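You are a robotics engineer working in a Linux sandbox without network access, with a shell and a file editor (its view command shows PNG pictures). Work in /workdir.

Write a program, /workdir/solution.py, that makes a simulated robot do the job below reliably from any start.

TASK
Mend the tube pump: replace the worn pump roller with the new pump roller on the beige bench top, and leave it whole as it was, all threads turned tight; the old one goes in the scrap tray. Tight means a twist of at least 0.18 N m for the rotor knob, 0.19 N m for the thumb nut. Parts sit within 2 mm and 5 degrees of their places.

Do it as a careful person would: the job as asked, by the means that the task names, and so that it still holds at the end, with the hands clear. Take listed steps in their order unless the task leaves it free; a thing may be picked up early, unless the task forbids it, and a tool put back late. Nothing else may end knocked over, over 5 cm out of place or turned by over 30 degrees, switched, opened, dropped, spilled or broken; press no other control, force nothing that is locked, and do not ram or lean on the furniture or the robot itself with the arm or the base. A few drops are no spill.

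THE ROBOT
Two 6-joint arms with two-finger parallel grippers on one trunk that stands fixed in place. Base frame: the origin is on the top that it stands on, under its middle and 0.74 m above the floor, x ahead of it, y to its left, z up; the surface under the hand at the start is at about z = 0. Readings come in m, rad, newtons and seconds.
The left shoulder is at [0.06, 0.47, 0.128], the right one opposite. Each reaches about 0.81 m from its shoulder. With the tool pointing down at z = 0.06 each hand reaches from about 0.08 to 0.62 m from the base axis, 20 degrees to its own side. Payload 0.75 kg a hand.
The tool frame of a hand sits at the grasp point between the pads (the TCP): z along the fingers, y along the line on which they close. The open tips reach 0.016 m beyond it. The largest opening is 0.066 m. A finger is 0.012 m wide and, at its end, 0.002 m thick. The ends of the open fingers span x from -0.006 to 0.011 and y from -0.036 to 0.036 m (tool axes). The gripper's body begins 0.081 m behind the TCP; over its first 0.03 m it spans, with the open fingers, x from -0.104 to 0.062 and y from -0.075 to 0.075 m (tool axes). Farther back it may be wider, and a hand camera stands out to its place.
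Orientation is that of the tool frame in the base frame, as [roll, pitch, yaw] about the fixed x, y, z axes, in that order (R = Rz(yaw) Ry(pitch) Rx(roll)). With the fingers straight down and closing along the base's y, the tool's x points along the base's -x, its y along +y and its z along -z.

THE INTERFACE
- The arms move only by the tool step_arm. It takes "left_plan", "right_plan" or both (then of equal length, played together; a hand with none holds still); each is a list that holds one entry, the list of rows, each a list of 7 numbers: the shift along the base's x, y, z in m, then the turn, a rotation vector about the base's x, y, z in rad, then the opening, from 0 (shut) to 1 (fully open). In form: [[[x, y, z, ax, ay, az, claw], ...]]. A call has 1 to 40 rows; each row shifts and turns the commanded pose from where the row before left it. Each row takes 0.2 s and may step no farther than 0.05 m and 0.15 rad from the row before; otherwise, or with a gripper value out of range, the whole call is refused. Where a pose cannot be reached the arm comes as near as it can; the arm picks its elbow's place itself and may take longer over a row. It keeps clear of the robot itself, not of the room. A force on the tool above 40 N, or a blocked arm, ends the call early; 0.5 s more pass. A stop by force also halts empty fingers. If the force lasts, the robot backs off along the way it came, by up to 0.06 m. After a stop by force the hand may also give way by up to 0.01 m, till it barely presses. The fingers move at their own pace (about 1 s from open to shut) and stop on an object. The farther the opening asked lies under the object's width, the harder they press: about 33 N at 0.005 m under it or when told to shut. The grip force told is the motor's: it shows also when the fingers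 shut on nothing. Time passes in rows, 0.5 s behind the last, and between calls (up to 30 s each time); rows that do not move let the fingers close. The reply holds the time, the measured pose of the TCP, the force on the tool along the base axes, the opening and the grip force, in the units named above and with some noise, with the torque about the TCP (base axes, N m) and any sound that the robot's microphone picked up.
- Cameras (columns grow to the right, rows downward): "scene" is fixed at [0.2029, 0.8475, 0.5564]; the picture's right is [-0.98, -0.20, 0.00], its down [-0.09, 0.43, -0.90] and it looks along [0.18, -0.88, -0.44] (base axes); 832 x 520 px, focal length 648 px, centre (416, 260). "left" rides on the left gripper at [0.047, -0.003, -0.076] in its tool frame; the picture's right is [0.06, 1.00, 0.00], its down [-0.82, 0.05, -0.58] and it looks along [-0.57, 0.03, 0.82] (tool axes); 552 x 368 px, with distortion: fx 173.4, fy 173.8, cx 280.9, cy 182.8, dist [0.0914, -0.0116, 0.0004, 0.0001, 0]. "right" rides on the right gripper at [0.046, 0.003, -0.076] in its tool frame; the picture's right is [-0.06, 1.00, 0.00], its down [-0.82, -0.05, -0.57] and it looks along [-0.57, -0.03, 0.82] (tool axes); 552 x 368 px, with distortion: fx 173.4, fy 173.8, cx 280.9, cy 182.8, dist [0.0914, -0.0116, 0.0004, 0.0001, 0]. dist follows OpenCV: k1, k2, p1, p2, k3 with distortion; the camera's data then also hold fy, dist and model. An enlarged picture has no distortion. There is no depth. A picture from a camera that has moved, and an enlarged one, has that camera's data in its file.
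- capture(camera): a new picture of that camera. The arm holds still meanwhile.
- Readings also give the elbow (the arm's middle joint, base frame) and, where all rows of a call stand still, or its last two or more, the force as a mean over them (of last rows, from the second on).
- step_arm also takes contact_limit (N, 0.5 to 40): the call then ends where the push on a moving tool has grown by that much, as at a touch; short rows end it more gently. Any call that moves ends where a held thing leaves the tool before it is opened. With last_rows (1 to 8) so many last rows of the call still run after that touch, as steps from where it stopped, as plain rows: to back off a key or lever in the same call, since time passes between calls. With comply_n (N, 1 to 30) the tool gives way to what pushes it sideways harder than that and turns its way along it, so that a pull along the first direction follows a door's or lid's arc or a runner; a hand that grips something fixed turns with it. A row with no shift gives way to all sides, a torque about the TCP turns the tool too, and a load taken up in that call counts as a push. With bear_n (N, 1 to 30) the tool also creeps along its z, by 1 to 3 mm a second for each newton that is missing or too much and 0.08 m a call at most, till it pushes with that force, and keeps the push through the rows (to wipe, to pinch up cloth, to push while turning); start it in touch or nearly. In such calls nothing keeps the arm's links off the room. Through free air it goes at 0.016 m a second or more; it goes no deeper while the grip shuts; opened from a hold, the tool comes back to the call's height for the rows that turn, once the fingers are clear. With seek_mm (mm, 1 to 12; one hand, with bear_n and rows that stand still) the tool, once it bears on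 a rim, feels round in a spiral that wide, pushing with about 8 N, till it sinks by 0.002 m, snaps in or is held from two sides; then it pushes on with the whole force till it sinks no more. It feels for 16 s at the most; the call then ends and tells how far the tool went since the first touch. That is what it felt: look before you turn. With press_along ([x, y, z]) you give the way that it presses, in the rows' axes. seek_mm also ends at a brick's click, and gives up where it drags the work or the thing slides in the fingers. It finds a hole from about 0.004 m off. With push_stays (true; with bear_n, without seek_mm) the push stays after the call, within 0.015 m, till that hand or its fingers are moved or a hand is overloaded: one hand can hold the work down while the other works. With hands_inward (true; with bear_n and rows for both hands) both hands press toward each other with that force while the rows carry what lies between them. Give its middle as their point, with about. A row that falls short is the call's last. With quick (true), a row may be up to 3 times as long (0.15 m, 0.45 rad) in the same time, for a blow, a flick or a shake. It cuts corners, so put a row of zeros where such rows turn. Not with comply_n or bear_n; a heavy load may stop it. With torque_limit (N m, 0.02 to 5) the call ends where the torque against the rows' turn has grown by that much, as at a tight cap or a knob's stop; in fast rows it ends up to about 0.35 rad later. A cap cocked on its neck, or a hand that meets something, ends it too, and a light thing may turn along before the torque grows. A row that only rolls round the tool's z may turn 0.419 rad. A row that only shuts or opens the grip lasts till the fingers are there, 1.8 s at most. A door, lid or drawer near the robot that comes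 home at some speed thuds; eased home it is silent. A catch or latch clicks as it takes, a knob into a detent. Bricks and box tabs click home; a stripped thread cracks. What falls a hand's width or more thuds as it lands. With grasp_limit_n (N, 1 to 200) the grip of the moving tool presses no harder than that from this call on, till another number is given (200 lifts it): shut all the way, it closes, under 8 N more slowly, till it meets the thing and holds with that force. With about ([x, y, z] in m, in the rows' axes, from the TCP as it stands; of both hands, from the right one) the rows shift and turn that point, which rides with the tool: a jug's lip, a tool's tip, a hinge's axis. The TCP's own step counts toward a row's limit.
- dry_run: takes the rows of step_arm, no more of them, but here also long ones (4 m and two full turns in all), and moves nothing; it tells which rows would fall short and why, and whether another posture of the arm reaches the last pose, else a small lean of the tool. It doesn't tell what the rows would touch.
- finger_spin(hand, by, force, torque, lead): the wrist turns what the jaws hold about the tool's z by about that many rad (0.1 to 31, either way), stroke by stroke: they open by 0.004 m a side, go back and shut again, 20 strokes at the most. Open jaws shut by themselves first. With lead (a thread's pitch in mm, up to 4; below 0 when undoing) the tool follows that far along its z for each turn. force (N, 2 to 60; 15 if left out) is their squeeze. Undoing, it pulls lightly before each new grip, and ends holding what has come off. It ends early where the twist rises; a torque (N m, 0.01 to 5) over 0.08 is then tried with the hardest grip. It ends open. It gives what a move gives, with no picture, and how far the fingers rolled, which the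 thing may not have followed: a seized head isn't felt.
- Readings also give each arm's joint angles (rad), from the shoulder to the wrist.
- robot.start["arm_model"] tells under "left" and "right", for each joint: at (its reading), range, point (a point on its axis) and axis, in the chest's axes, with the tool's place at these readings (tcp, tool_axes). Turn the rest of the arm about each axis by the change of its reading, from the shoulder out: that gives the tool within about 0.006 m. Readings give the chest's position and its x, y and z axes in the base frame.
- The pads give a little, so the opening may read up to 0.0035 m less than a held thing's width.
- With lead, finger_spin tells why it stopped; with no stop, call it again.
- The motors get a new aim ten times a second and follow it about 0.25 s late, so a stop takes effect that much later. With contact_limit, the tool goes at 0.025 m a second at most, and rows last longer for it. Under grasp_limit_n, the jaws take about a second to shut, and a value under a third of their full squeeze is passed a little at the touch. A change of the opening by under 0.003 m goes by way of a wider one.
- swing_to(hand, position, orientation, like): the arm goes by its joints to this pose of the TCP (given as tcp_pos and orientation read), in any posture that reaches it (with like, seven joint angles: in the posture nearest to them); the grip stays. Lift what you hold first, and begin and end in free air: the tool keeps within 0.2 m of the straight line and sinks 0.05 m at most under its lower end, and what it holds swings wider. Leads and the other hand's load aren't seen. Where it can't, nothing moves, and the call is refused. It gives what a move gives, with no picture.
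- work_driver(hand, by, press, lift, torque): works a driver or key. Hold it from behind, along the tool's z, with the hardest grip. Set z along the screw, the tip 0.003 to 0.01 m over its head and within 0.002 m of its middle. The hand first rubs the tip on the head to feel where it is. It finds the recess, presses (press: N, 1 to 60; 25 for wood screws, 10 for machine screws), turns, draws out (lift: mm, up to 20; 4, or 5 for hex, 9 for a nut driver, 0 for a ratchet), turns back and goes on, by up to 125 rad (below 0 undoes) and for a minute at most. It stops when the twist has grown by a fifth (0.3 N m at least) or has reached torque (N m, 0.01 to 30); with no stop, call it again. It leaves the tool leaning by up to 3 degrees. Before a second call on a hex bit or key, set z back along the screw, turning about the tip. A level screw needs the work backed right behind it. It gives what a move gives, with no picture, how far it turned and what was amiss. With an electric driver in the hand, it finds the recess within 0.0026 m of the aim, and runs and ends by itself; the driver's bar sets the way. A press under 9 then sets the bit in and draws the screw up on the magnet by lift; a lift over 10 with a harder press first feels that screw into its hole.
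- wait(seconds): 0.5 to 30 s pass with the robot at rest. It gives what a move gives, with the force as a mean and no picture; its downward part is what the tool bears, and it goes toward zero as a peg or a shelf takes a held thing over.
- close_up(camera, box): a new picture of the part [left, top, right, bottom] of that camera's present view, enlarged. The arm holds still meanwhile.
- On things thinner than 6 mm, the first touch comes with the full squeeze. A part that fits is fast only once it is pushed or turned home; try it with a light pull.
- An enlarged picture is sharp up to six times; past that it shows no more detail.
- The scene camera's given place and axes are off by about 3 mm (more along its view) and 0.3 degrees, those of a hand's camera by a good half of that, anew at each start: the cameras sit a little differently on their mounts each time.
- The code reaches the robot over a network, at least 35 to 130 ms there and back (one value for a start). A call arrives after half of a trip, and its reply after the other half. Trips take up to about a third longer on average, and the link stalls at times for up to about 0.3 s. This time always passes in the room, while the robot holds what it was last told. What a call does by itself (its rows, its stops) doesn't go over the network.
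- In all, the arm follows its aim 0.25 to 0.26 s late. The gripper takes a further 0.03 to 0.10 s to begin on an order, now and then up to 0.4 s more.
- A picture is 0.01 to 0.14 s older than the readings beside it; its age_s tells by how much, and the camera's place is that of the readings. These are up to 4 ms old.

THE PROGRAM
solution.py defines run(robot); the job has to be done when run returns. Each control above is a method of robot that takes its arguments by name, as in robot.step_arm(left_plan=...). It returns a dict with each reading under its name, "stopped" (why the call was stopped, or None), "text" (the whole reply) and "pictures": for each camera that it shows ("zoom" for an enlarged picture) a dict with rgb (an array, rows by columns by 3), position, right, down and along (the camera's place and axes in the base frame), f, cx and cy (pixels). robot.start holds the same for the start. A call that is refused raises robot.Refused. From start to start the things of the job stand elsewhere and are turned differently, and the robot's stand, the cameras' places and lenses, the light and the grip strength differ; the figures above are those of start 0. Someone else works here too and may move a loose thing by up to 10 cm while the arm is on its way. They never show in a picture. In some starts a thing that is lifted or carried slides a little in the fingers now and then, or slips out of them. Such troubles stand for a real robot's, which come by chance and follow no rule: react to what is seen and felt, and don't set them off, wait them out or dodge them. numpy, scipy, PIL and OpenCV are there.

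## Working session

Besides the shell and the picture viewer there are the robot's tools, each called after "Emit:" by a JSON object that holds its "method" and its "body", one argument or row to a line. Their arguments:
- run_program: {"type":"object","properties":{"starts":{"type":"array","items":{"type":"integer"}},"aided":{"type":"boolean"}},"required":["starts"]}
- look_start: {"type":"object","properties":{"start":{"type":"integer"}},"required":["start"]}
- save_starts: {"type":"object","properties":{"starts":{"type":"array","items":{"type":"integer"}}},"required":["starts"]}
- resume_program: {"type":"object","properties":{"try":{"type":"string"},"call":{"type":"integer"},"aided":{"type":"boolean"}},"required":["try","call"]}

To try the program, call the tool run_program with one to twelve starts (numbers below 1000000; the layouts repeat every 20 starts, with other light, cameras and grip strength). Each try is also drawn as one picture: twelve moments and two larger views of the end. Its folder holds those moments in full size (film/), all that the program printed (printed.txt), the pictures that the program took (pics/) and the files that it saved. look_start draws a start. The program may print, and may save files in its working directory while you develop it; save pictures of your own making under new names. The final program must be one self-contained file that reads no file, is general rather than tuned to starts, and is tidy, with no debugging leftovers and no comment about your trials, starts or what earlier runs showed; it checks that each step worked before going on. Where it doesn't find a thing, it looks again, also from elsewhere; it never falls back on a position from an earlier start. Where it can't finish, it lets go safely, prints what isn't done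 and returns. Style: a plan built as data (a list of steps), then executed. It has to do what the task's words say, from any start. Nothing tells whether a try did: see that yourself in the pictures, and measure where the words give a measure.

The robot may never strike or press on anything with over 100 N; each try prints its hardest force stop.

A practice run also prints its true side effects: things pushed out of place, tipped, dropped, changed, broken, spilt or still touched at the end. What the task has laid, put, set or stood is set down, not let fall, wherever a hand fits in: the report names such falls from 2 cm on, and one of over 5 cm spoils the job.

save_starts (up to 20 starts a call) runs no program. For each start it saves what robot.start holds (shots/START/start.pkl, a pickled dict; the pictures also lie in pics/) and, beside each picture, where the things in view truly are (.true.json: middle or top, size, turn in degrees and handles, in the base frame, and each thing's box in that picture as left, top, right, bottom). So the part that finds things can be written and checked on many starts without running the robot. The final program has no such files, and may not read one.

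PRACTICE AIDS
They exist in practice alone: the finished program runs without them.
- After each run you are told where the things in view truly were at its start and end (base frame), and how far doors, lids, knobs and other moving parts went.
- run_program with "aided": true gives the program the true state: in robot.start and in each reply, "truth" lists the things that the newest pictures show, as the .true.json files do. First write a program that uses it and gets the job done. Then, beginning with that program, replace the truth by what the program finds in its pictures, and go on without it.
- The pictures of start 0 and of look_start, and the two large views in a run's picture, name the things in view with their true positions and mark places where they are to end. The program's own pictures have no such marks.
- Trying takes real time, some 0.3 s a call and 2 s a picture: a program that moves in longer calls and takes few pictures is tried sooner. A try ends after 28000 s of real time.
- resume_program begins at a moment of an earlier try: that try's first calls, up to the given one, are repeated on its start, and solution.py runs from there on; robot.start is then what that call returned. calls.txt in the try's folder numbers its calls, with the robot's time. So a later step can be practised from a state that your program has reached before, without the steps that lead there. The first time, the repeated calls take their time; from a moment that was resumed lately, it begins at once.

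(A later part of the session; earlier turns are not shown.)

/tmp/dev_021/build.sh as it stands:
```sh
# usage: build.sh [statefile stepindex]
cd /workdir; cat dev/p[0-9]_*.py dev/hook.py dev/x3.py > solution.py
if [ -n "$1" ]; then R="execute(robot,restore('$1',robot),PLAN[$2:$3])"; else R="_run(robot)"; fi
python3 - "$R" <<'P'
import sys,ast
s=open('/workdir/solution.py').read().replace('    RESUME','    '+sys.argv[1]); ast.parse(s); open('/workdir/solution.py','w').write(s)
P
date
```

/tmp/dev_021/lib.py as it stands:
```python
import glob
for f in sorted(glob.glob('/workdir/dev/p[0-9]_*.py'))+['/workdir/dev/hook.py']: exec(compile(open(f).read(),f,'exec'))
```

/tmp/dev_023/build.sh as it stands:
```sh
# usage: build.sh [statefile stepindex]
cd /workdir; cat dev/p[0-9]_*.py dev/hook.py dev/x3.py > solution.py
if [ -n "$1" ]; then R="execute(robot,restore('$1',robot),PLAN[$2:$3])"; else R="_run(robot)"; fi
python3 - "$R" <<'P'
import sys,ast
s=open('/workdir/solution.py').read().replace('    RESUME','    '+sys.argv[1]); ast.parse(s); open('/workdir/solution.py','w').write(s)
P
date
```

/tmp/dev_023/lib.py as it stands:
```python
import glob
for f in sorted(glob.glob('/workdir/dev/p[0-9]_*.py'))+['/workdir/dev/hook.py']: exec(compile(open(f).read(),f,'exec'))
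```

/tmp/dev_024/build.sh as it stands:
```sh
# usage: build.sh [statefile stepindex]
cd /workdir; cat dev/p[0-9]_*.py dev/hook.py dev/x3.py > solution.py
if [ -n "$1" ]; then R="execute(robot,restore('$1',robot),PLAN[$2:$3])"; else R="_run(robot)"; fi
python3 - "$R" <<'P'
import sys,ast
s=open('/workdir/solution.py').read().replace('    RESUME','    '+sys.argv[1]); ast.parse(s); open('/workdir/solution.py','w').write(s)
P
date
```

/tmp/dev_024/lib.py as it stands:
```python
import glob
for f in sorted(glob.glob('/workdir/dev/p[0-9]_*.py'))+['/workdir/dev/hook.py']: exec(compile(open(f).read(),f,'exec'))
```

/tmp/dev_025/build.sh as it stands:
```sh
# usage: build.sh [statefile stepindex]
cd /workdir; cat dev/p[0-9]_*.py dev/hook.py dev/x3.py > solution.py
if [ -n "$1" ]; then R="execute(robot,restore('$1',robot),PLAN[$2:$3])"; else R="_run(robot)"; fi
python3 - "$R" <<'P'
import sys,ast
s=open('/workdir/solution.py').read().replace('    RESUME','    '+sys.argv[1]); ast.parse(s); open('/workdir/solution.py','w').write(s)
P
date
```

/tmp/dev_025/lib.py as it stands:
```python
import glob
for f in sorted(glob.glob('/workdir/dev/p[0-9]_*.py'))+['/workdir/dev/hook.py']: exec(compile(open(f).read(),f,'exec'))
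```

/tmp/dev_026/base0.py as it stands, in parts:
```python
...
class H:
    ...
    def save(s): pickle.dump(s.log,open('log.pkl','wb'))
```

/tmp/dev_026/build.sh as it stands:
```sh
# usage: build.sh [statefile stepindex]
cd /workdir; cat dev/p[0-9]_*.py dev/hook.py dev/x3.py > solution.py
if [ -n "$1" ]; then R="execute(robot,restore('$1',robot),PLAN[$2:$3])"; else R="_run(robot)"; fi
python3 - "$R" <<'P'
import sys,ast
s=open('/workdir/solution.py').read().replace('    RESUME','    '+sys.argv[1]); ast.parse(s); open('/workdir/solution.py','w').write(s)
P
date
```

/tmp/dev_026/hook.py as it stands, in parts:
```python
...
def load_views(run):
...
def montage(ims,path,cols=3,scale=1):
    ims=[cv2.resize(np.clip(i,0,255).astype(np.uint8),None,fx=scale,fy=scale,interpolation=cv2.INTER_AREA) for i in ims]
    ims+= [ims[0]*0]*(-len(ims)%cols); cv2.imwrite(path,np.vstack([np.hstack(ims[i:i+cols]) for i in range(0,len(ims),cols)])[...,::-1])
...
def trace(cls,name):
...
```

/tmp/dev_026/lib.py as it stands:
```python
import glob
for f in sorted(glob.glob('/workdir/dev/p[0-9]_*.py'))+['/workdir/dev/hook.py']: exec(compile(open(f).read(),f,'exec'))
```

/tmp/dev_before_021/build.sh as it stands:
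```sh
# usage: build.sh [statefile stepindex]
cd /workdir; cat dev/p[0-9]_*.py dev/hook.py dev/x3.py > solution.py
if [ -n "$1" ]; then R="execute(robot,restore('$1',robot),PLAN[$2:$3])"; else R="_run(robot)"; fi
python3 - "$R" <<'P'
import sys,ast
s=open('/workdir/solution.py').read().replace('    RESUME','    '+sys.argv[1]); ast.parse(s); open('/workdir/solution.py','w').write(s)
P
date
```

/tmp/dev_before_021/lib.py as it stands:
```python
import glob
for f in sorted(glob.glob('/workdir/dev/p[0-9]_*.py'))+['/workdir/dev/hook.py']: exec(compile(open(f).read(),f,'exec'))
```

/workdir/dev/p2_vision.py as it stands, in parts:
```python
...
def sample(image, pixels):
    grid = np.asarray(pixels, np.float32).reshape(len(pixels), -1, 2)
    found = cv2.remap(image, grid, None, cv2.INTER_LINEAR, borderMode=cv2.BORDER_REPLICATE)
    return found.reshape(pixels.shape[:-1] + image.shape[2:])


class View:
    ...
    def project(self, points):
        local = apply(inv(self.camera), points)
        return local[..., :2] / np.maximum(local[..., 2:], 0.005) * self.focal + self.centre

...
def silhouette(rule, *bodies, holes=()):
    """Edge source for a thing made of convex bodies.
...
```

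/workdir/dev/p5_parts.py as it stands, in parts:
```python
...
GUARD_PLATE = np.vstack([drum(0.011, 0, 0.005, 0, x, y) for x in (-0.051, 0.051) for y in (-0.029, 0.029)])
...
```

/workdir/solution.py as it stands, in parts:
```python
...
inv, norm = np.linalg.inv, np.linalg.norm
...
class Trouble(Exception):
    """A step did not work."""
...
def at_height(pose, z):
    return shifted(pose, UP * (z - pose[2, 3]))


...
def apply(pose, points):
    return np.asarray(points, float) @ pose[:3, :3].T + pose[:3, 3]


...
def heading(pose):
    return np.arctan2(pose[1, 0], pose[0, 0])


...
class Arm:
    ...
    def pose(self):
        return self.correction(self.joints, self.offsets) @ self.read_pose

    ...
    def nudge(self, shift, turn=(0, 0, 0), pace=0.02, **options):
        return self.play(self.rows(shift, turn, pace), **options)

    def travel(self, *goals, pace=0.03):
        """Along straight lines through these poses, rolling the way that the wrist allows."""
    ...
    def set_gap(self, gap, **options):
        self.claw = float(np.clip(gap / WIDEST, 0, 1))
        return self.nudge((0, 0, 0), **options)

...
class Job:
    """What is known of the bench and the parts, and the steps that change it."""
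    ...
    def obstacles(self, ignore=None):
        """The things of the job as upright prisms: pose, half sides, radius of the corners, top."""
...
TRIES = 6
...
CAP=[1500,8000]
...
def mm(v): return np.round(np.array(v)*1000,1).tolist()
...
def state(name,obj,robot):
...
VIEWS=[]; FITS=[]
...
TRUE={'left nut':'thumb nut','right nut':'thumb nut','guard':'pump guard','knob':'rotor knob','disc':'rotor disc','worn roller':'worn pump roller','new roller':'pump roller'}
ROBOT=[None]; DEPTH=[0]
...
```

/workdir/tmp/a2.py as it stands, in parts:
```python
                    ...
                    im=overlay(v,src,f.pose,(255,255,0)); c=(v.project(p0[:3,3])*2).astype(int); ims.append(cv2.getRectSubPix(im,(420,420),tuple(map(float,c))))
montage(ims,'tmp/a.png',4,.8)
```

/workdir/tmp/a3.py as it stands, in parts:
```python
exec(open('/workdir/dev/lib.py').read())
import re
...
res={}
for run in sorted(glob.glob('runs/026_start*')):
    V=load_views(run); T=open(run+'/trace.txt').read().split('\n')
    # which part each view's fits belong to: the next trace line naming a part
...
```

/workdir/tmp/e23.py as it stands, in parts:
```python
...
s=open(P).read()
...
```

```bash
cd /workdir && cat > dev/x7.py <<'E'

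# practice only: let parts go over the pump, to see how they land
RNG=np.random.default_rng()
ORDER=['left nut','right nut','guard','knob','disc','worn roller','new roller']
DROPS=dict(first=None,done=set(),count=0)
def _truth(s,part):
    tr=[t for t in ROBOT[0].truth or [] if t['name']==TRUE[part.name]]
    return [(mm(apply(inv(s.pump),t['centre'])),t['tilt'],round(t['yaw']-np.degrees(heading(s.pump)))) for t in tr]
_hover=Job.hover
def _dropping_hover(s,arm,tool):
    part=s.holder[1] if s.holder else None
    if DROPS['first'] is None: DROPS['first']=FIRST(s)
    if part is not None and (DROPS['count'] or part.name==DROPS['first']) and DROPS['count']<MOST:
        here=arm.pose; leaving=norm(here[:2,3]-s.pump[:2,3])<.06 and here[2,3]>.09; coming=norm(tool[:2,3]-s.pump[:2,3])<.06 and tool[2,3]>.08
        if leaving!=coming and (part.name,leaving) not in DROPS['done']:
            DROPS['done'].add((part.name,leaving)); DROPS['count']+=1
            z=max(top for *_,top in s.obstacles())+max(norm(part.pose[:3,3]),.016)+.02
            way=(tool-here)[:2,3]; way/=norm(way); d=RNG.uniform(*RANGE)
            at=here[:2,3]+way*d if leaving else tool[:2,3]-way*d
            start=at_height(here if leaving else tool,z); start[:2,3]=at-way*.02
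            arm.travel(at_height(here,z),start)
            arm.claw=.9; arm.nudge((*(way*.03),0),pace=.015); arm.set_gap(0)
            print('DROP',part.name,'leaving' if leaving else 'coming','at',mm(apply(inv(s.pump),arm.pose[:3,3])))
            DROPS['last']=part
            raise Trouble('staged drop of the '+part.name)
    return _hover(s,arm,tool)
Job.hover=_dropping_hover
_cal=Job.calibrate_at
def _cal2(s,pump):
    _cal(s,pump)
    if DROPS.get('last'):
        part=DROPS.pop('last'); print('LANDED',part.name,_truth(s,part),'views',len(VIEWS)); state(f"landed{DROPS['count']}",s,ROBOT[0])
Job.calibrate_at=_cal2
_fh=Job.free_hands
def _fh2(s):
    _fh(s)
    if DROPS.get('last'): state(f"dropped{DROPS['count']}",s,ROBOT[0])
Job.free_hands=_fh2
CAP[:]=[2000,9000]
def summary():
    L=open('trace.txt').read().split('\n'); builtins.print('calls',ROBOT[0].n,'t',round(ROBOT[0].t),*[l[:60] for l in L if l.startswith(('Trouble','Not done','The pump'))][:10],sep=' | ')
E
sh dev/build.sh; cat dev/x7.py >> solution.py; cat >> solution.py <<'E'
RANGE=(0,.08); MOST=9; TRIES=2
def FIRST(s): return ORDER[int(abs(s.tray[0,3]*1e4)+abs(s.tray[1,3]*1e4))%5+1]
E
python3 -c "import ast;ast.parse(open('solution.py').read())"
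```

```text
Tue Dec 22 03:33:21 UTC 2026
```

Emit:
{"method": "run_program", "body": {
  "starts": [200,201,202,203,204,205,207,208,211,213,215,217],
  "aided": true
}}

```text
start 200: the program ran to its end; ended at 452 s after 287 calls; force stops 0; side effects: none; picture: runs/027_start200/film.png
truly, at the start (base frame, m): pump roller middle [0.416, -0.091, 0.011], turned 25.0 degrees; pump roller middle [0.329, 0.034, 0.087], turned -90.0 degrees; rotor disc middle [0.32, 0.05, 0.105], turned -90.0 degrees; pump guard middle [0.32, 0.05, 0.124], turned -90.0 degrees; rotor knob middle [0.32, 0.05, 0.122], turned -90.0 degrees; thumb nut middle [0.32, 0.1, 0.134], turned -90.0 degrees; thumb nut middle [0.32, 0.0, 0.134], turned -90.0 degrees; worn pump roller middle [0.302, 0.05, 0.087], turned -90.0 degrees; pump scrap top [0.279, -0.145, 0.004], turned -84.0 degrees; pump drive middle [0.32, 0.05, 0.06], turned -90.0 degrees; scrap tray middle [0.279, -0.145, 0.014], turned -84.0 degrees; leaflet middle [0.529, 0.193, 0.133], turned -99.0 degrees; pinion middle [0.28, -0.41, 0.011], turned -88.0 degrees
truly, at the end (base frame, m): pump roller middle [0.416, -0.091, 0.011], turned 25.0 degrees; pump roller middle [0.329, 0.034, 0.087], turned -90.0 degrees; rotor disc middle [0.32, 0.05, 0.105], turned -90.0 degrees; pump guard middle [0.318, 0.109, 0.105], turned -99.0 degrees; rotor knob middle [0.32, 0.05, 0.122], turned -90.0 degrees; thumb nut middle [0.179, 0.072, 0.022], turned -152.0 degrees; thumb nut middle [0.335, -0.122, 0.011], turned -148.0 degrees; worn pump roller middle [0.301, 0.05, 0.087], turned -90.0 degrees; pump scrap top [0.278, -0.145, 0.004], turned -85.0 degrees; pinion middle [0.28, -0.41, 0.011], turned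 -88.0 degrees; scrap tray middle [0.278, -0.145, 0.014], turned -85.0 degrees; clamp finger middle [0.4, -0.45, 0.018], turned -96.0 degrees; pump drive middle [0.32, 0.05, 0.06], turned -90.0 degrees
calls | 287 | t | 452 | Trouble: staged drop of the right nut | Trouble: staged drop of the guard | Trouble: the guard was not found within reach | Not done: take off guard; take off knob; take off disc; scra

start 201: the program ran to its end; ended at 362 s after 217 calls; force stops 0; side effects: none; picture: runs/027_start201/film.png
truly, at the start (base frame, m): pump roller middle [0.237, 0.035, 0.011], turned -130.0 degrees; pump roller middle [0.379, 0.016, 0.087], turned -90.0 degrees; rotor disc middle [0.37, 0.0, 0.105], turned -90.0 degrees; pump guard middle [0.37, 0.0, 0.124], turned -90.0 degrees; rotor knob middle [0.37, 0.0, 0.122], turned -90.0 degrees; thumb nut middle [0.37, 0.05, 0.134], turned -90.0 degrees; thumb nut middle [0.37, -0.05, 0.134], turned -90.0 degrees; worn pump roller middle [0.351, 0.0, 0.087], turned -90.0 degrees; pump scrap top [0.314, -0.197, 0.004], turned -128.0 degrees; pump drive middle [0.37, 0.0, 0.06], turned -90.0 degrees; scrap tray middle [0.314, -0.197, 0.014], turned -128.0 degrees; leaflet middle [0.568, 0.123, 0.133], turned -95.0 degrees
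truly, at the end (base frame, m): pump roller middle [0.237, 0.035, 0.011], turned -130.0 degrees; pump roller middle [0.379, 0.016, 0.087], turned -90.0 degrees; rotor disc middle [0.37, 0.0, 0.105], turned -90.0 degrees; pump guard middle [0.37, 0.0, 0.124], turned -90.0 degrees; rotor knob middle [0.37, 0.0, 0.122], turned -90.0 degrees; thumb nut middle [0.326, 0.144, 0.022], turned -123.0 degrees; worn pump roller middle [0.352, 0.0, 0.087], turned -90.0 degrees; pump scrap top [0.314, -0.197, 0.004], turned -128.0 degrees; pinion middle [0.33, -0.46, 0.011], turned -88.0 degrees; scrap tray middle [0.314, -0.197, 0.014], turned -128.0 degrees; clamp finger middle [0.45, -0.5, 0.018], turned -96.0 degrees
calls | 217 | t | 362 | Trouble: staged drop of the right nut | Trouble: the right nut was not found within reach | Not done: take off right nut; take off guard; take off knob;

start 202: the program ran to its end; ended at 369 s after 229 calls; force stops 0; side effects: none; picture: runs/027_start202/film.png
truly, at the start (base frame, m): pump roller middle [0.235, 0.22, 0.011], turned 25.0 degrees; pump roller middle [0.279, -0.016, 0.087], turned -90.0 degrees; rotor disc middle [0.27, 0.0, 0.105], turned -90.0 degrees; pump guard middle [0.27, 0.0, 0.124], turned -90.0 degrees; rotor knob middle [0.27, 0.0, 0.122], turned -90.0 degrees; thumb nut middle [0.27, 0.05, 0.134], turned -90.0 degrees; thumb nut middle [0.27, -0.05, 0.134], turned -90.0 degrees; worn pump roller middle [0.251, 0.0, 0.087], turned -90.0 degrees; pump scrap top [0.383, -0.194, 0.004], turned -59.0 degrees; pump drive middle [0.27, 0.0, 0.06], turned -90.0 degrees; leaflet middle [0.492, 0.118, 0.133], turned -86.0 degrees; scrap tray middle [0.383, -0.194, 0.014], turned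 -59.0 degrees
truly, at the end (base frame, m): pump roller middle [0.235, 0.22, 0.011], turned 25.0 degrees; pump roller middle [0.279, -0.016, 0.087], turned -90.0 degrees; rotor disc middle [0.27, 0.0, 0.105], turned -90.0 degrees; pump guard middle [0.27, 0.0, 0.124], turned -90.0 degrees; rotor knob middle [0.27, 0.0, 0.122], turned -90.0 degrees; thumb nut middle [0.275, 0.145, 0.022], turned -122.0 degrees; thumb nut middle [0.178, -0.472, 0.011], turned 16.0 degrees; worn pump roller middle [0.251, 0.0, 0.087], turned -90.0 degrees; pump scrap top [0.383, -0.194, 0.004], turned -59.0 degrees; pinion middle [0.23, -0.46, 0.011], turned -88.0 degrees; clamp finger middle [0.35, -0.5, 0.018], turned -96.0 degrees; scrap tray middle [0.383, -0.194, 0.014], turned -59.0 degrees
calls | 229 | t | 369 | Trouble: staged drop of the right nut | Trouble: the right nut was not found within reach | Not done: take off right nut; take off guard; take off knob;

start 203: the program ran to its end; ended at 383 s after 230 calls; force stops 0; side effects: none; picture: runs/027_start203/film.png
truly, at the start (base frame, m): pump roller middle [0.116, 0.02, 0.011], turned 171.0 degrees; pump roller middle [0.329, 0.034, 0.087], turned -90.0 degrees; pump roller middle [0.329, 0.066, 0.087], turned -90.0 degrees; rotor disc middle [0.32, 0.05, 0.105], turned -90.0 degrees; pump guard middle [0.32, 0.05, 0.124], turned -90.0 degrees; rotor knob middle [0.32, 0.05, 0.122], turned -90.0 degrees; thumb nut middle [0.32, 0.1, 0.134], turned -90.0 degrees; thumb nut middle [0.32, 0.0, 0.134], turned -90.0 degrees; worn pump roller middle [0.302, 0.05, 0.087], turned -90.0 degrees; pump scrap top [0.47, -0.157, 0.004], turned -75.0 degrees; pump drive middle [0.32, 0.05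, 0.06], turned -90.0 degrees; leaflet middle [0.527, 0.187, 0.133], turned -83.0 degrees; scrap tray middle [0.47, -0.157, 0.014], turned -75.0 degrees; pinion middle [0.28, -0.41, 0.011], turned -88.0 degrees
truly, at the end (base frame, m): pump roller middle [0.116, 0.02, 0.011], turned 171.0 degrees; pump roller middle [0.329, 0.065, 0.087], turned -90.0 degrees; rotor disc middle [0.32, 0.049, 0.105], turned -90.0 degrees; pump guard middle [0.32, 0.049, 0.124], turned -90.0 degrees; rotor knob middle [0.32, 0.049, 0.122], turned -90.0 degrees; thumb nut middle [0.182, 0.075, 0.022], turned -153.0 degrees; thumb nut middle [0.33, 0.013, 0.134], turned 41.0 degrees; worn pump roller middle [0.301, 0.05, 0.087], turned -90.0 degrees; pump scrap top [0.47, -0.157, 0.004], turned -75.0 degrees; pinion middle [0.28, -0.41, 0.011], turned -88.0 degrees; clamp finger middle [0.4, -0.45, 0.018], turned -96.0 degrees; pump drive middle [0.32, 0.049, 0.06], turned -90.0 degrees
calls | 230 | t | 383 | Trouble: staged drop of the right nut | Trouble: the right nut was not found within reach | Not done: take off right nut; take off guard; take off knob;

start 204: the program ran to its end; ended at 471 s after 288 calls; force stops 0; side effects: none; picture: runs/027_start204/film.png
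truly, at the start (base frame, m): pump roller middle [0.123, 0.098, 0.011], turned 138.0 degrees; pump roller middle [0.329, 0.016, 0.087], turned -90.0 degrees; rotor disc middle [0.32, 0.0, 0.105], turned -90.0 degrees; pump guard middle [0.32, 0.0, 0.124], turned -90.0 degrees; rotor knob middle [0.32, 0.0, 0.122], turned -90.0 degrees; thumb nut middle [0.32, 0.05, 0.134], turned -90.0 degrees; thumb nut middle [0.32, -0.05, 0.134], turned -90.0 degrees; worn pump roller middle [0.301, 0.0, 0.087], turned -90.0 degrees; pump scrap top [0.243, -0.187, 0.004], turned -71.0 degrees; pump drive middle [0.32, 0.0, 0.06], turned -90.0 degrees; scrap tray middle [0.243, -0.187, 0.014], turned -71.0 degrees; leaflet middle [0.517, 0.004, 0.133], turned -90.0 degrees; pinion middle [0.28, -0.46, 0.011], turned -88.0 degrees; clamp finger middle [0.4, -0.5, 0.018], turned -96.0 degrees
truly, at the end (base frame, m): pump roller middle [0.123, 0.098, 0.011], turned 138.0 degrees; pump roller middle [0.33, 0.016, 0.087], turned -90.0 degrees; rotor disc middle [0.32, 0.0, 0.105], turned -90.0 degrees; pump guard middle [0.413, -0.078, 0.035], turned -93.0 degrees; rotor knob middle [0.32, 0.0, 0.122], turned -90.0 degrees; thumb nut middle [0.305, 0.143, 0.022], turned -133.0 degrees; thumb nut middle [0.19, -0.018, 0.011], turned 176.0 degrees; worn pump roller middle [0.302, 0.0, 0.087], turned -90.0 degrees; pump scrap top [0.243, -0.187, 0.004], turned -71.0 degrees; pinion middle [0.28, -0.46, 0.011], turned -88.0 degrees; scrap tray middle [0.243, -0.187, 0.014], turned -71.0 degrees; clamp finger middle [0.4, -0.5, 0.018], turned -96.0 degrees
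calls | 288 | t | 471 | Trouble: staged drop of the right nut | Trouble: staged drop of the guard | Trouble: the guard was not found within reach | Not done: take off guard; take off knob; take off disc; scra

start 205: the program ran to its end; ended at 576 s after 378 calls; force stops 0; side effects: none; picture: runs/027_start205/film.png
truly, at the start (base frame, m): pump roller middle [0.285, 0.039, 0.011], turned 176.0 degrees; pump roller middle [0.209, 0.097, 0.087], turned -135.0 degrees; rotor disc middle [0.191, 0.092, 0.105], turned -135.0 degrees; pump guard middle [0.191, 0.092, 0.124], turned -135.0 degrees; rotor knob middle [0.191, 0.092, 0.122], turned -135.0 degrees; thumb nut middle [0.226, 0.127, 0.134], turned -135.0 degrees; thumb nut middle [0.156, 0.057, 0.134], turned -135.0 degrees; worn pump roller middle [0.178, 0.105, 0.087], turned -135.0 degrees; pump scrap top [0.026, -0.132, 0.004], turned -143.0 degrees; pump drive middle [0.191, 0.092, 0.06], turned -135.0 degrees; leaflet middle [0.43, -0.011, 0.133], turned -133.0 degrees; leaflet middle [0.577, -0.294, 0.133], turned 45.0 degrees; clamp finger middle [0.581, -0.595, 0.018], turned 45.0 degrees
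truly, at the end (base frame, m): pump roller middle [0.285, 0.039, 0.011], turned 176.0 degrees; pump roller middle [0.186, 0.075, 0.087], turned -135.0 degrees; pump roller middle [0.209, 0.097, 0.087], turned -135.0 degrees; rotor disc middle [0.164, 0.247, 0.007], turned -112.0 degrees; pump guard middle [0.257, 0.334, 0.017], turned -117.0 degrees; rotor knob middle [0.381, 0.192, 0.01], turned -97.0 degrees; thumb nut middle [0.094, 0.191, 0.022], turned 167.0 degrees; thumb nut middle [0.296, 0.191, 0.022], turned 158.0 degrees; worn pump roller middle [0.143, 0.123, 0.079], turned 59.0 degrees; pump scrap top [0.026, -0.132, 0.004], turned -143.0 degrees; pump drive middle [0.191, 0.093, 0.06], turned -135.0 degrees; scrap tray middle [0.026, -0.132, 0.014], turned -143.0 degrees; clamp finger middle [-0.106, -0.318, 0.018], turned -141.0 degrees
calls | 378 | t | 576 | Trouble: staged drop of the worn roller | Trouble: the worn roller was not found within reach | Not done: scrap worn roller; put on new roller; put on disc;

start 207: the program ran to its end; ended at 377 s after 236 calls; force stops 0; side effects: none; picture: runs/027_start207/film.png
truly, at the start (base frame, m): pump roller middle [0.328, -0.094, 0.011], turned 26.0 degrees; pump roller middle [0.329, 0.066, 0.087], turned -90.0 degrees; rotor disc middle [0.32, 0.05, 0.105], turned -90.0 degrees; pump guard middle [0.32, 0.05, 0.124], turned -90.0 degrees; rotor knob middle [0.32, 0.05, 0.122], turned -90.0 degrees; thumb nut middle [0.32, 0.1, 0.134], turned -90.0 degrees; thumb nut middle [0.32, 0.0, 0.134], turned -90.0 degrees; worn pump roller middle [0.302, 0.05, 0.087], turned -90.0 degrees; pump scrap top [0.364, -0.204, 0.004], turned -108.0 degrees; pump drive middle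 [0.32, 0.05, 0.06], turned -90.0 degrees; scrap tray middle [0.364, -0.204, 0.014], turned -108.0 degrees; leaflet middle [0.552, 0.183, 0.133], turned -86.0 degrees; pinion middle [0.28, -0.41, 0.011], turned -88.0 degrees; clamp finger middle [0.4, -0.45, 0.018], turned -96.0 degrees
truly, at the end (base frame, m): pump roller middle [0.328, -0.094, 0.011], turned 26.0 degrees; pump roller middle [0.329, 0.066, 0.087], turned -90.0 degrees; rotor disc middle [0.32, 0.05, 0.105], turned -90.0 degrees; pump guard middle [0.32, 0.05, 0.124], turned -90.0 degrees; rotor knob middle [0.32, 0.05, 0.122], turned -90.0 degrees; thumb nut middle [0.182, 0.073, 0.022], turned -171.0 degrees; thumb nut middle [0.331, 0.016, 0.134], turned 24.0 degrees; worn pump roller middle [0.302, 0.05, 0.087], turned -90.0 degrees; pump scrap top [0.364, -0.204, 0.004], turned -108.0 degrees; pinion middle [0.28, -0.41, 0.011], turned -88.0 degrees; clamp finger middle [0.4, -0.45, 0.018], turned -96.0 degrees; scrap tray middle [0.364, -0.204, 0.014], turned -108.0 degrees; pump drive middle [0.32, 0.05, 0.06], turned -90.0 degrees
calls | 236 | t | 377 | Trouble: staged drop of the right nut | Trouble: the right nut was not found within reach | Not done: take off right nut; take off guard; take off knob;

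start 208: the program ran to its end; ended at 674 s after 399 calls; force stops 0; side effects: none; picture: runs/027_start208/film.png
truly, at the start (base frame, m): pump roller middle [0.279, 0.242, 0.011], turned 77.0 degrees; pump roller middle [0.279, -0.016, 0.087], turned -90.0 degrees; rotor disc middle [0.27, 0.0, 0.105], turned -90.0 degrees; pump guard middle [0.27, 0.0, 0.124], turned -90.0 degrees; rotor knob middle [0.27, 0.0, 0.122], turned -90.0 degrees; thumb nut middle [0.27, 0.05, 0.134], turned -90.0 degrees; thumb nut middle [0.27, -0.05, 0.134], turned -90.0 degrees; worn pump roller middle [0.251, 0.0, 0.087], turned -90.0 degrees; pump scrap top [0.355, -0.248, 0.004], turned -87.0 degrees; leaflet middle [0.477, 0.07, 0.133], turned -93.0 degrees; pump drive middle [0.27, 0.0, 0.06], turned -90.0 degrees; scrap tray middle [0.355, -0.248, 0.014], turned -87.0 degrees
truly, at the end (base frame, m): pump roller middle [0.279, 0.242, 0.011], turned 77.0 degrees; pump roller middle [0.279, -0.017, 0.087], turned -90.0 degrees; rotor disc middle [0.27, 0.0, 0.105], turned -90.0 degrees; pump guard middle [0.153, 0.004, 0.017], turned -80.0 degrees; rotor knob middle [0.352, -0.063, 0.01], turned 175.0 degrees; thumb nut middle [0.283, 0.144, 0.022], turned -141.0 degrees; thumb nut middle [0.151, -0.342, 0.011], turned -140.0 degrees; worn pump roller middle [0.251, -0.001, 0.087], turned -90.0 degrees; pump scrap top [0.355, -0.248, 0.004], turned -87.0 degrees; pinion middle [0.23, -0.46, 0.011], turned -88.0 degrees; scrap tray middle [0.355, -0.248, 0.014], turned -87.0 degrees; clamp finger middle [0.35, -0.5, 0.018], turned -96.0 degrees
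calls | 399 | t | 674 | Trouble: staged drop of the right nut | Trouble: staged drop of the guard | Trouble: staged drop of the knob | Trouble: the left arm stopped: stopped in row 9 (left hand): | Not done: take off knob; take off disc; scrap worn roller; p

start 211: the program ran to its end; ended at 405 s after 242 calls; force stops 0; side effects: none; picture: runs/027_start211/film.png
truly, at the start (base frame, m): pump roller middle [0.286, 0.18, 0.011], turned -93.0 degrees; pump roller middle [0.279, 0.066, 0.087], turned -90.0 degrees; rotor disc middle [0.27, 0.05, 0.105], turned -90.0 degrees; pump guard middle [0.27, 0.05, 0.124], turned -90.0 degrees; rotor knob middle [0.27, 0.05, 0.122], turned -90.0 degrees; thumb nut middle [0.27, 0.1, 0.134], turned -90.0 degrees; thumb nut middle [0.27, 0.0, 0.134], turned -90.0 degrees; worn pump roller middle [0.252, 0.05, 0.087], turned -90.0 degrees; pump scrap top [0.251, -0.214, 0.004], turned -117.0 degrees; pump drive middle [0.27, 0.05, 0.06], turned -90.0 degrees; leaflet middle [0.49, 0.164, 0.133], turned -90.0 degrees; scrap tray middle [0.251, -0.214, 0.014], turned -117.0 degrees
truly, at the end (base frame, m): pump roller middle [0.286, 0.18, 0.011], turned -93.0 degrees; pump roller middle [0.279, 0.034, 0.087], turned -90.0 degrees; pump roller middle [0.279, 0.066, 0.087], turned -90.0 degrees; rotor disc middle [0.27, 0.05, 0.105], turned -90.0 degrees; pump guard middle [0.27, 0.05, 0.124], turned -90.0 degrees; rotor knob middle [0.27, 0.05, 0.122], turned -90.0 degrees; thumb nut middle [0.135, 0.118, 0.022], turned -154.0 degrees; thumb nut middle [0.292, -0.252, 0.011], turned -179.0 degrees; worn pump roller middle [0.252, 0.05, 0.087], turned -90.0 degrees; pump scrap top [0.251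, -0.214, 0.004], turned -117.0 degrees; pinion middle [0.23, -0.41, 0.011], turned -88.0 degrees; scrap tray middle [0.251, -0.214, 0.014], turned -117.0 degrees; clamp finger middle [0.35, -0.45, 0.018], turned -96.0 degrees; pump drive middle [0.27, 0.05, 0.06], turned -90.0 degrees
calls | 242 | t | 405 | Trouble: staged drop of the right nut | Trouble: the right nut is not between the fingers | Not done: take off right nut; take off guard; take off knob;

start 213: the program ran to its end; ended at 351 s after 223 calls; force stops 0; side effects: none; picture: runs/027_start213/film.png
truly, at the start (base frame, m): pump roller middle [0.282, 0.227, 0.011], turned 60.0 degrees; rotor disc middle [0.32, 0.05, 0.105], turned -90.0 degrees; pump guard middle [0.32, 0.05, 0.124], turned -90.0 degrees; rotor knob middle [0.32, 0.05, 0.122], turned -90.0 degrees; thumb nut middle [0.32, 0.1, 0.134], turned -90.0 degrees; thumb nut middle [0.32, 0.0, 0.134], turned -90.0 degrees; worn pump roller middle [0.302, 0.05, 0.087], turned -90.0 degrees; pump scrap top [0.25, -0.159, 0.004], turned -90.0 degrees; pump drive middle [0.32, 0.05, 0.06], turned -90.0 degrees; scrap tray middle [0.25, -0.159, 0.014], turned -90.0 degrees; leaflet middle [0.551, 0.106, 0.133], turned -88.0 degrees; pinion middle [0.28, -0.41, 0.011], turned -88.0 degrees
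truly, at the end (base frame, m): pump roller middle [0.282, 0.227, 0.011], turned 60.0 degrees; rotor disc middle [0.32, 0.05, 0.105], turned -90.0 degrees; pump guard middle [0.32, 0.05, 0.124], turned -90.0 degrees; rotor knob middle [0.32, 0.05, 0.122], turned -90.0 degrees; thumb nut middle [0.18, 0.073, 0.022], turned -147.0 degrees; thumb nut middle [0.328, 0.035, 0.163], turned 24.0 degrees; worn pump roller middle [0.301, 0.05, 0.087], turned -90.0 degrees; pump scrap top [0.25, -0.159, 0.004], turned -90.0 degrees; pinion middle [0.28, -0.41, 0.011], turned -88.0 degrees; scrap tray middle [0.25, -0.159, 0.014], turned -90.0 degrees; clamp finger middle [0.4, -0.45, 0.018], turned -96.0 degrees; pump drive middle [0.32, 0.05, 0.06], turned -90.0 degrees
calls | 223 | t | 351 | Trouble: staged drop of the right nut | Trouble: the right nut was not found within reach | Not done: take off right nut; take off guard; take off knob;

start 215: the program ran to its end; ended at 364 s after 222 calls; force stops 0; side effects: none; picture: runs/027_start215/film.png
truly, at the start (base frame, m): pump roller middle [0.209, -0.085, 0.011], turned 8.0 degrees; pump roller middle [0.329, 0.066, 0.087], turned -90.0 degrees; rotor disc middle [0.32, 0.05, 0.105], turned -90.0 degrees; pump guard middle [0.32, 0.05, 0.124], turned -90.0 degrees; rotor knob middle [0.32, 0.05, 0.122], turned -90.0 degrees; thumb nut middle [0.32, 0.1, 0.134], turned -90.0 degrees; thumb nut middle [0.32, 0.0, 0.134], turned -90.0 degrees; worn pump roller middle [0.302, 0.05, 0.087], turned -90.0 degrees; pump scrap top [0.347, -0.194, 0.004], turned -114.0 degrees; pump drive middle [0.32, 0.05, 0.06], turned -90.0 degrees; scrap tray middle [0.347, -0.194, 0.014], turned -114.0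 degrees; leaflet middle [0.54, 0.026, 0.133], turned -88.0 degrees; pinion middle [0.28, -0.41, 0.011], turned -88.0 degrees; clamp finger middle [0.4, -0.45, 0.018], turned -96.0 degrees
truly, at the end (base frame, m): pump roller middle [0.209, -0.085, 0.011], turned 8.0 degrees; pump roller middle [0.329, 0.066, 0.087], turned -90.0 degrees; rotor disc middle [0.32, 0.05, 0.105], turned -90.0 degrees; pump guard middle [0.32, 0.05, 0.124], turned -90.0 degrees; rotor knob middle [0.32, 0.05, 0.122], turned -90.0 degrees; thumb nut middle [0.178, 0.07, 0.022], turned -165.0 degrees; thumb nut middle [0.319, 0.019, 0.134], turned 29.0 degrees; worn pump roller middle [0.301, 0.05, 0.087], turned -90.0 degrees; pump scrap top [0.347, -0.194, 0.004], turned -114.0 degrees; pinion middle [0.28, -0.41, 0.011], turned -88.0 degrees; scrap tray middle [0.347, -0.194, 0.014], turned -114.0 degrees; clamp finger middle [0.4, -0.45, 0.018], turned -96.0 degrees; pump drive middle [0.32, 0.05, 0.06], turned -90.0 degrees
calls | 222 | t | 364 | Trouble: staged drop of the right nut | Trouble: the right nut was not found within reach | Not done: take off right nut; take off guard; take off knob;

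start 217: the program ran to its end; ended at 433 s after 274 calls; force stops 0; side effects: none; picture: runs/027_start217/film.png
truly, at the start (base frame, m): pump roller middle [0.322, 0.188, 0.011], turned -97.0 degrees; pump roller middle [0.329, 0.066, 0.087], turned -90.0 degrees; rotor disc middle [0.32, 0.05, 0.105], turned -90.0 degrees; pump guard middle [0.32, 0.05, 0.124], turned -90.0 degrees; rotor knob middle [0.32, 0.05, 0.122], turned -90.0 degrees; thumb nut middle [0.32, 0.1, 0.134], turned -90.0 degrees; thumb nut middle [0.32, 0.0, 0.134], turned -90.0 degrees; worn pump roller middle [0.302, 0.05, 0.087], turned -90.0 degrees; pump scrap top [0.365, -0.217, 0.004], turned -83.0 degrees; pump drive middle [0.32, 0.05, 0.06], turned -90.0 degrees; scrap tray middle [0.365, -0.217, 0.014], turned -83.0 degrees; leaflet middle [0.555, 0.081, 0.133], turned -87.0 degrees; pinion middle [0.28, -0.41, 0.011], turned -88.0 degrees
truly, at the end (base frame, m): pump roller middle [0.322, 0.188, 0.011], turned -97.0 degrees; pump roller middle [0.329, 0.066, 0.087], turned -90.0 degrees; rotor disc middle [0.32, 0.05, 0.105], turned -90.0 degrees; pump guard middle [0.292, 0.048, 0.131], turned -85.0 degrees; rotor knob middle [0.32, 0.05, 0.122], turned -90.0 degrees; thumb nut middle [0.18, 0.075, 0.022], turned -157.0 degrees; thumb nut middle [0.28, -0.295, 0.011], turned 0.0 degrees; worn pump roller middle [0.302, 0.05, 0.087], turned -90.0 degrees; pump scrap top [0.365, -0.217, 0.004], turned -83.0 degrees; pinion middle [0.28, -0.41, 0.011], turned -88.0 degrees; scrap tray middle [0.365, -0.217, 0.014], turned -83.0 degrees; clamp finger middle [0.4, -0.45, 0.018], turned -96.0 degrees; pump drive middle [0.32, 0.05, 0.06], turned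 -90.0 degrees
calls | 274 | t | 433 | Trouble: staged drop of the right nut | Trouble: staged drop of the guard | Trouble: the guard was not found within reach | Not done: take off guard; take off knob; take off disc; scra
```

```bash
cd /workdir; grep -H "^DROP\|^LANDED" runs/027_start*/trace.txt | sed 's/runs.027_start//; s/.trace.txt//' | cut -c1-200; cat > tmp/b1.py <<'E'
import sys,re
exec(open('/workdir/dev/lib.py').read())
ims=[]
for run in sorted(glob.glob(sys.argv[1])):
    T=open(run+'/trace.txt').read(); L=re.findall(r'LANDED (.*?) \[.*views (\d+)',T)
    if not L: continue
    V=load_views(run); n=int(L[-1][1])
    im=np.ascontiguousarray(np.clip(V[n-1].rgb,0,255).astype(np.uint8)); cv2.putText(im,run[-3:]+' '+L[-1][0],(5,25),0,.8,(255,255,0),2); ims.append(im)
montage(ims,'tmp/a.png',4,.65)
E
python3 tmp/b1.py 'runs/027_start*'
```

```text
200:DROP right nut leaving at [-8.6, 1.8, 196.1]
200:LANDED right nut [([-18.8, -146.3, 22.0], 0, -62), ([173.8, 11.3, 11.0], 79, -58)] views 50
200:DROP guard leaving at [-51.5, -0.1, 178.9]
200:LANDED guard [([-57.2, -7.5, 105.0], 49, -9)] views 68
201:DROP right nut leaving at [52.1, -8.8, 192.1]
201:LANDED right nut [([-143.8, -37.9, 22.0], 0, -34), ([22.1, 79.1, 12.0], 77, -76)] views 52
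202:DROP right nut leaving at [81.9, -9.8, 206.5]
202:LANDED right nut [([-143.8, 6.3, 22.0], 0, -34), ([470.1, -109.0, 11.0], 79, 104)] views 52
203:DROP right nut leaving at [61.9, -9.4, 196.2]
203:LANDED right nut [([-29.0, -143.8, 22.0], 0, -63), ([34.0, 3.8, 134.0], 0, 131)] views 52
204:DROP right nut leaving at [56.1, -83.4, 200.9]
204:LANDED right nut [([-149.1, -18.7, 22.0], 0, -44), ([10.1, -136.0, 11.0], 79, 265)] views 52
204:DROP guard leaving at [53.2, 16.1, 180.0]
204:LANDED guard [([73.7, 85.8, 35.0], 108, -4)] views 69
205:DROP worn roller leaving at [18.8, -8.7, 154.3]
205:LANDED worn roller [([12.0, -56.5, 79.0], 120, 193)] views 76
207:DROP right nut leaving at [59.8, -8.0, 189.8]
207:LANDED right nut [([-26.1, -135.7, 22.0], 0, -82), ([32.8, 12.5, 134.0], 0, 113)] views 52
208:DROP right nut leaving at [69.1, -3.4, 206.7]
208:LANDED right nut [([-142.3, 5.2, 22.0], 0, -51), ([344.7, -123.0, 11.0], 79, -50)] views 52
208:DROP guard leaving at [-34.9, -20.4, 177.9]
208:LANDED guard [([-1.4, -124.2, 17.0], 0, 10)] views 69
208:DROP knob leaving at [-26.3, -12.4, 161.2]
208:LANDED knob [([1.8, -7.3, 128.0], 0, 114)] views 93
211:DROP right nut leaving at [62.7, -12.5, 193.7]
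211:LANDED right nut [([-70.9, -142.4, 22.0], 0, -64), ([37.3, -0.8, 134.0], 0, 127)] views 52
213:DROP right nut leaving at [-12.4, 17.8, 195.2]
213:LANDED right nut [([-25.6, -135.9, 22.0], 0, -59), ([16.4, 11.0, 163.0], 0, 112)] views 50
215:DROP right nut leaving at [0.6, 0.0, 196.4]
215:LANDED right nut [([-17.9, -146.7, 22.0], 0, -75), ([33.2, -5.7, 134.0], 0, 119)] views 50
217:DROP right nut leaving at [31.9, -7.8, 195.2]
217:LANDED right nut [([-24.7, -141.5, 22.0], 0, -66), ([344.3, -37.9, 11.0], 80, 91)] views 50
217:DROP guard leaving at [-24.8, -19.8, 182.5]
217:LANDED guard [([1.3, -28.4, 131.0], 55, 6)] views 68
```

View /workdir/tmp/a.png

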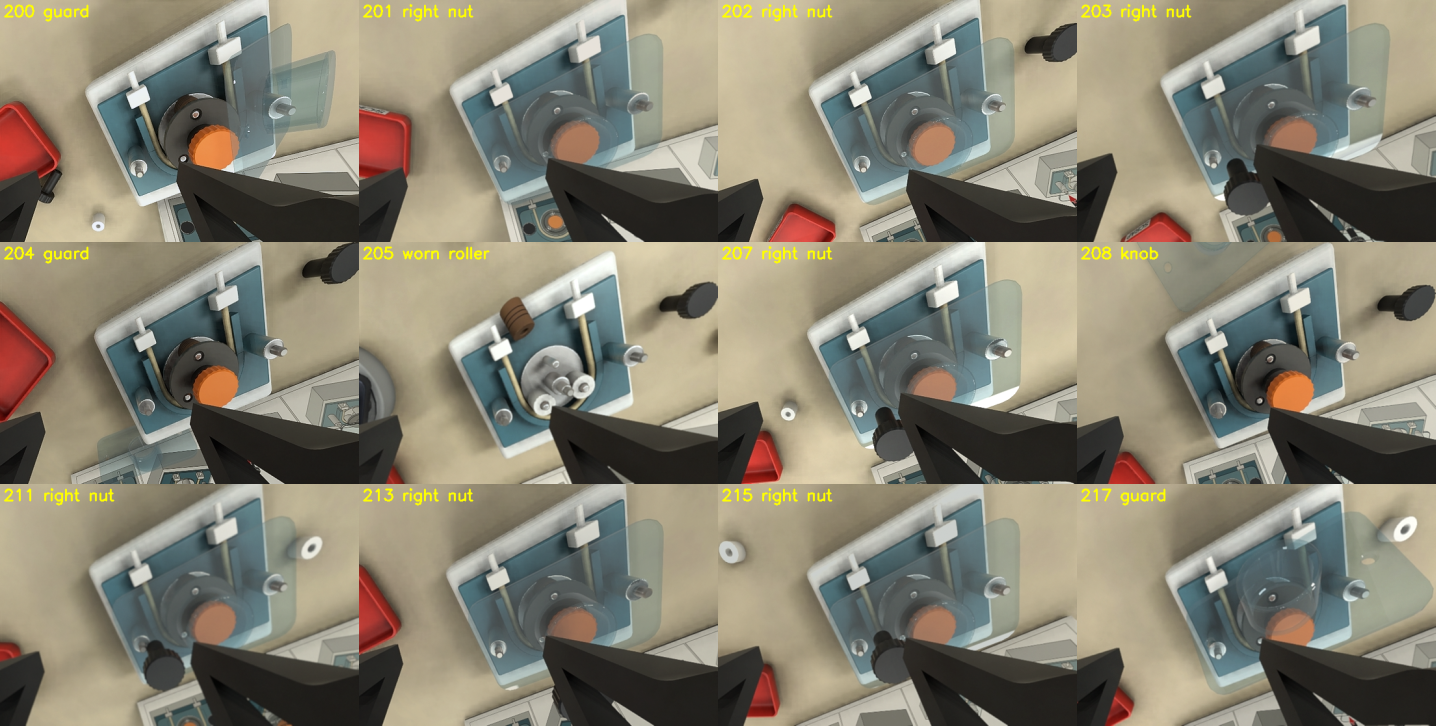

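```bash
cd /workdir; cat > tmp/b2.py <<'E'
exec(open('/workdir/dev/lib.py').read())
import re
D=[]
for run in sorted(glob.glob('runs/026_start*')):
    V=load_views(run)
    for i,v in enumerate(V):
        for who,p0,p1 in getattr(v,'fits',[])[-1:]:
            if who=='is_home' and abs(p0[2,3]-.107)<.002:
                for pts,n,_ in list(silhouette(tinted,GUARD_PLATE)(v,p0)):
                    px=v.project(pts); a=sample(v.rgb,px-n*8); b=sample(v.rgb,px+n*3); a2=sample(v.rgb,px-n*11); b2=sample(v.rgb,px+n*6)
                    ok=(norm(a-a2,axis=1)<6)&(norm(b-b2,axis=1)<8)
                    D+= [(int(run[-3:]),*x,*y) for x,y in zip(a[ok],b[ok])]
D=np.array(D); print(len(D))
import matplotlib; matplotlib.use('Agg'); import matplotlib.pyplot as plt
f,ax=plt.subplots(1,3,figsize=(15,5))
for c in range(3): ax[c].scatter(D[:,4+c],D[:,1+c],c=np.clip(D[:,4:7]/255,0,1),s=8); ax[c].plot([0,255],[0,255]); ax[c].grid()
plt.tight_layout(); plt.savefig('tmp/a.png',dpi=80)
E
python3 tmp/b2.py
```

```text
2071Traceback (most recent call last):
  File "/workdir/tmp/b2.py", line 14, in <module>
    import matplotlib; matplotlib.use('Agg'); import matplotlib.pyplot as plt
    ^^^^^^^^^^^^^^^^^
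ModuleNotFoundError: No module named 'matplotlib'
```

```bash
cd /workdir && sed -i '/^import matplotlib/,$d' tmp/b2.py && cat >> tmp/b2.py <<'E'
np.save('tmp/blend.npy',D)
im=np.full((512,1536,3),255,np.uint8)
for c in range(3):
    cv2.line(im,(512*c,511),(512*c+511,0),(0,0,0))
    for g in range(0,256,50): cv2.line(im,(512*c+2*g,0),(512*c+2*g,511),(220,220,220)); cv2.line(im,(512*c,511-2*g),(512*c+511,511-2*g),(220,220,220))
    for d in D: cv2.circle(im,(int(512*c+2*d[4+c]),int(511-2*d[1+c])),2,tuple(float(x) for x in d[6:3:-1]),-1)
cv2.imwrite('tmp/a.png',im)
for s in np.unique(D[:,0]):
    d=D[D[:,0]==s]; A=np.c_[d[:,4:7].ravel(),np.tile(np.eye(3),(len(d),1))]
    r=least_squares(lambda x:A@x-d[:,1:4].ravel(),[.5,60,70,70],loss='cauchy',f_scale=4); print(s,len(d),r.x.round(2),(r.x[1:]/(1-r.x[0])).round(0),np.median(abs(r.fun)).round(1))
E
python3 tmp/b2.py
```

```text
2071
100.0 180 [ 0.55 48.65 57.12 56.81] [107. 126. 125.] 1.5
101.0 139 [ 0.62 40.62 50.39 50.24] [106. 132. 131.] 2.6
102.0 216 [ 0.57 46.77 55.08 55.78] [110. 129. 131.] 3.0
103.0 196 [ 0.58 47.33 56.97 57.71] [112. 135. 137.] 3.0
104.0 142 [ 0.53 58.26 68.37 68.45] [125. 146. 146.] 2.2
105.0 188 [ 0.74 17.79 32.42 35.31] [ 67. 123. 134.] 3.3
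106.0 111 [ 0.58 45.57 53.   53.34] [108. 125. 126.] 3.1
107.0 183 [ 0.74 39.68 40.82 40.28] [153. 157. 155.] 6.5
108.0 219 [ 0.52 56.02 64.74 64.7 ] [117. 135. 135.] 1.7
109.0 204 [ 0.61 36.85 47.25 48.27] [ 96. 123. 125.] 2.9
110.0 109 [ 0.56 46.72 56.06 55.83] [106. 127. 126.] 2.8
111.0 184 [ 0.53 56.66 66.52 65.55] [120. 141. 139.] 2.3
```

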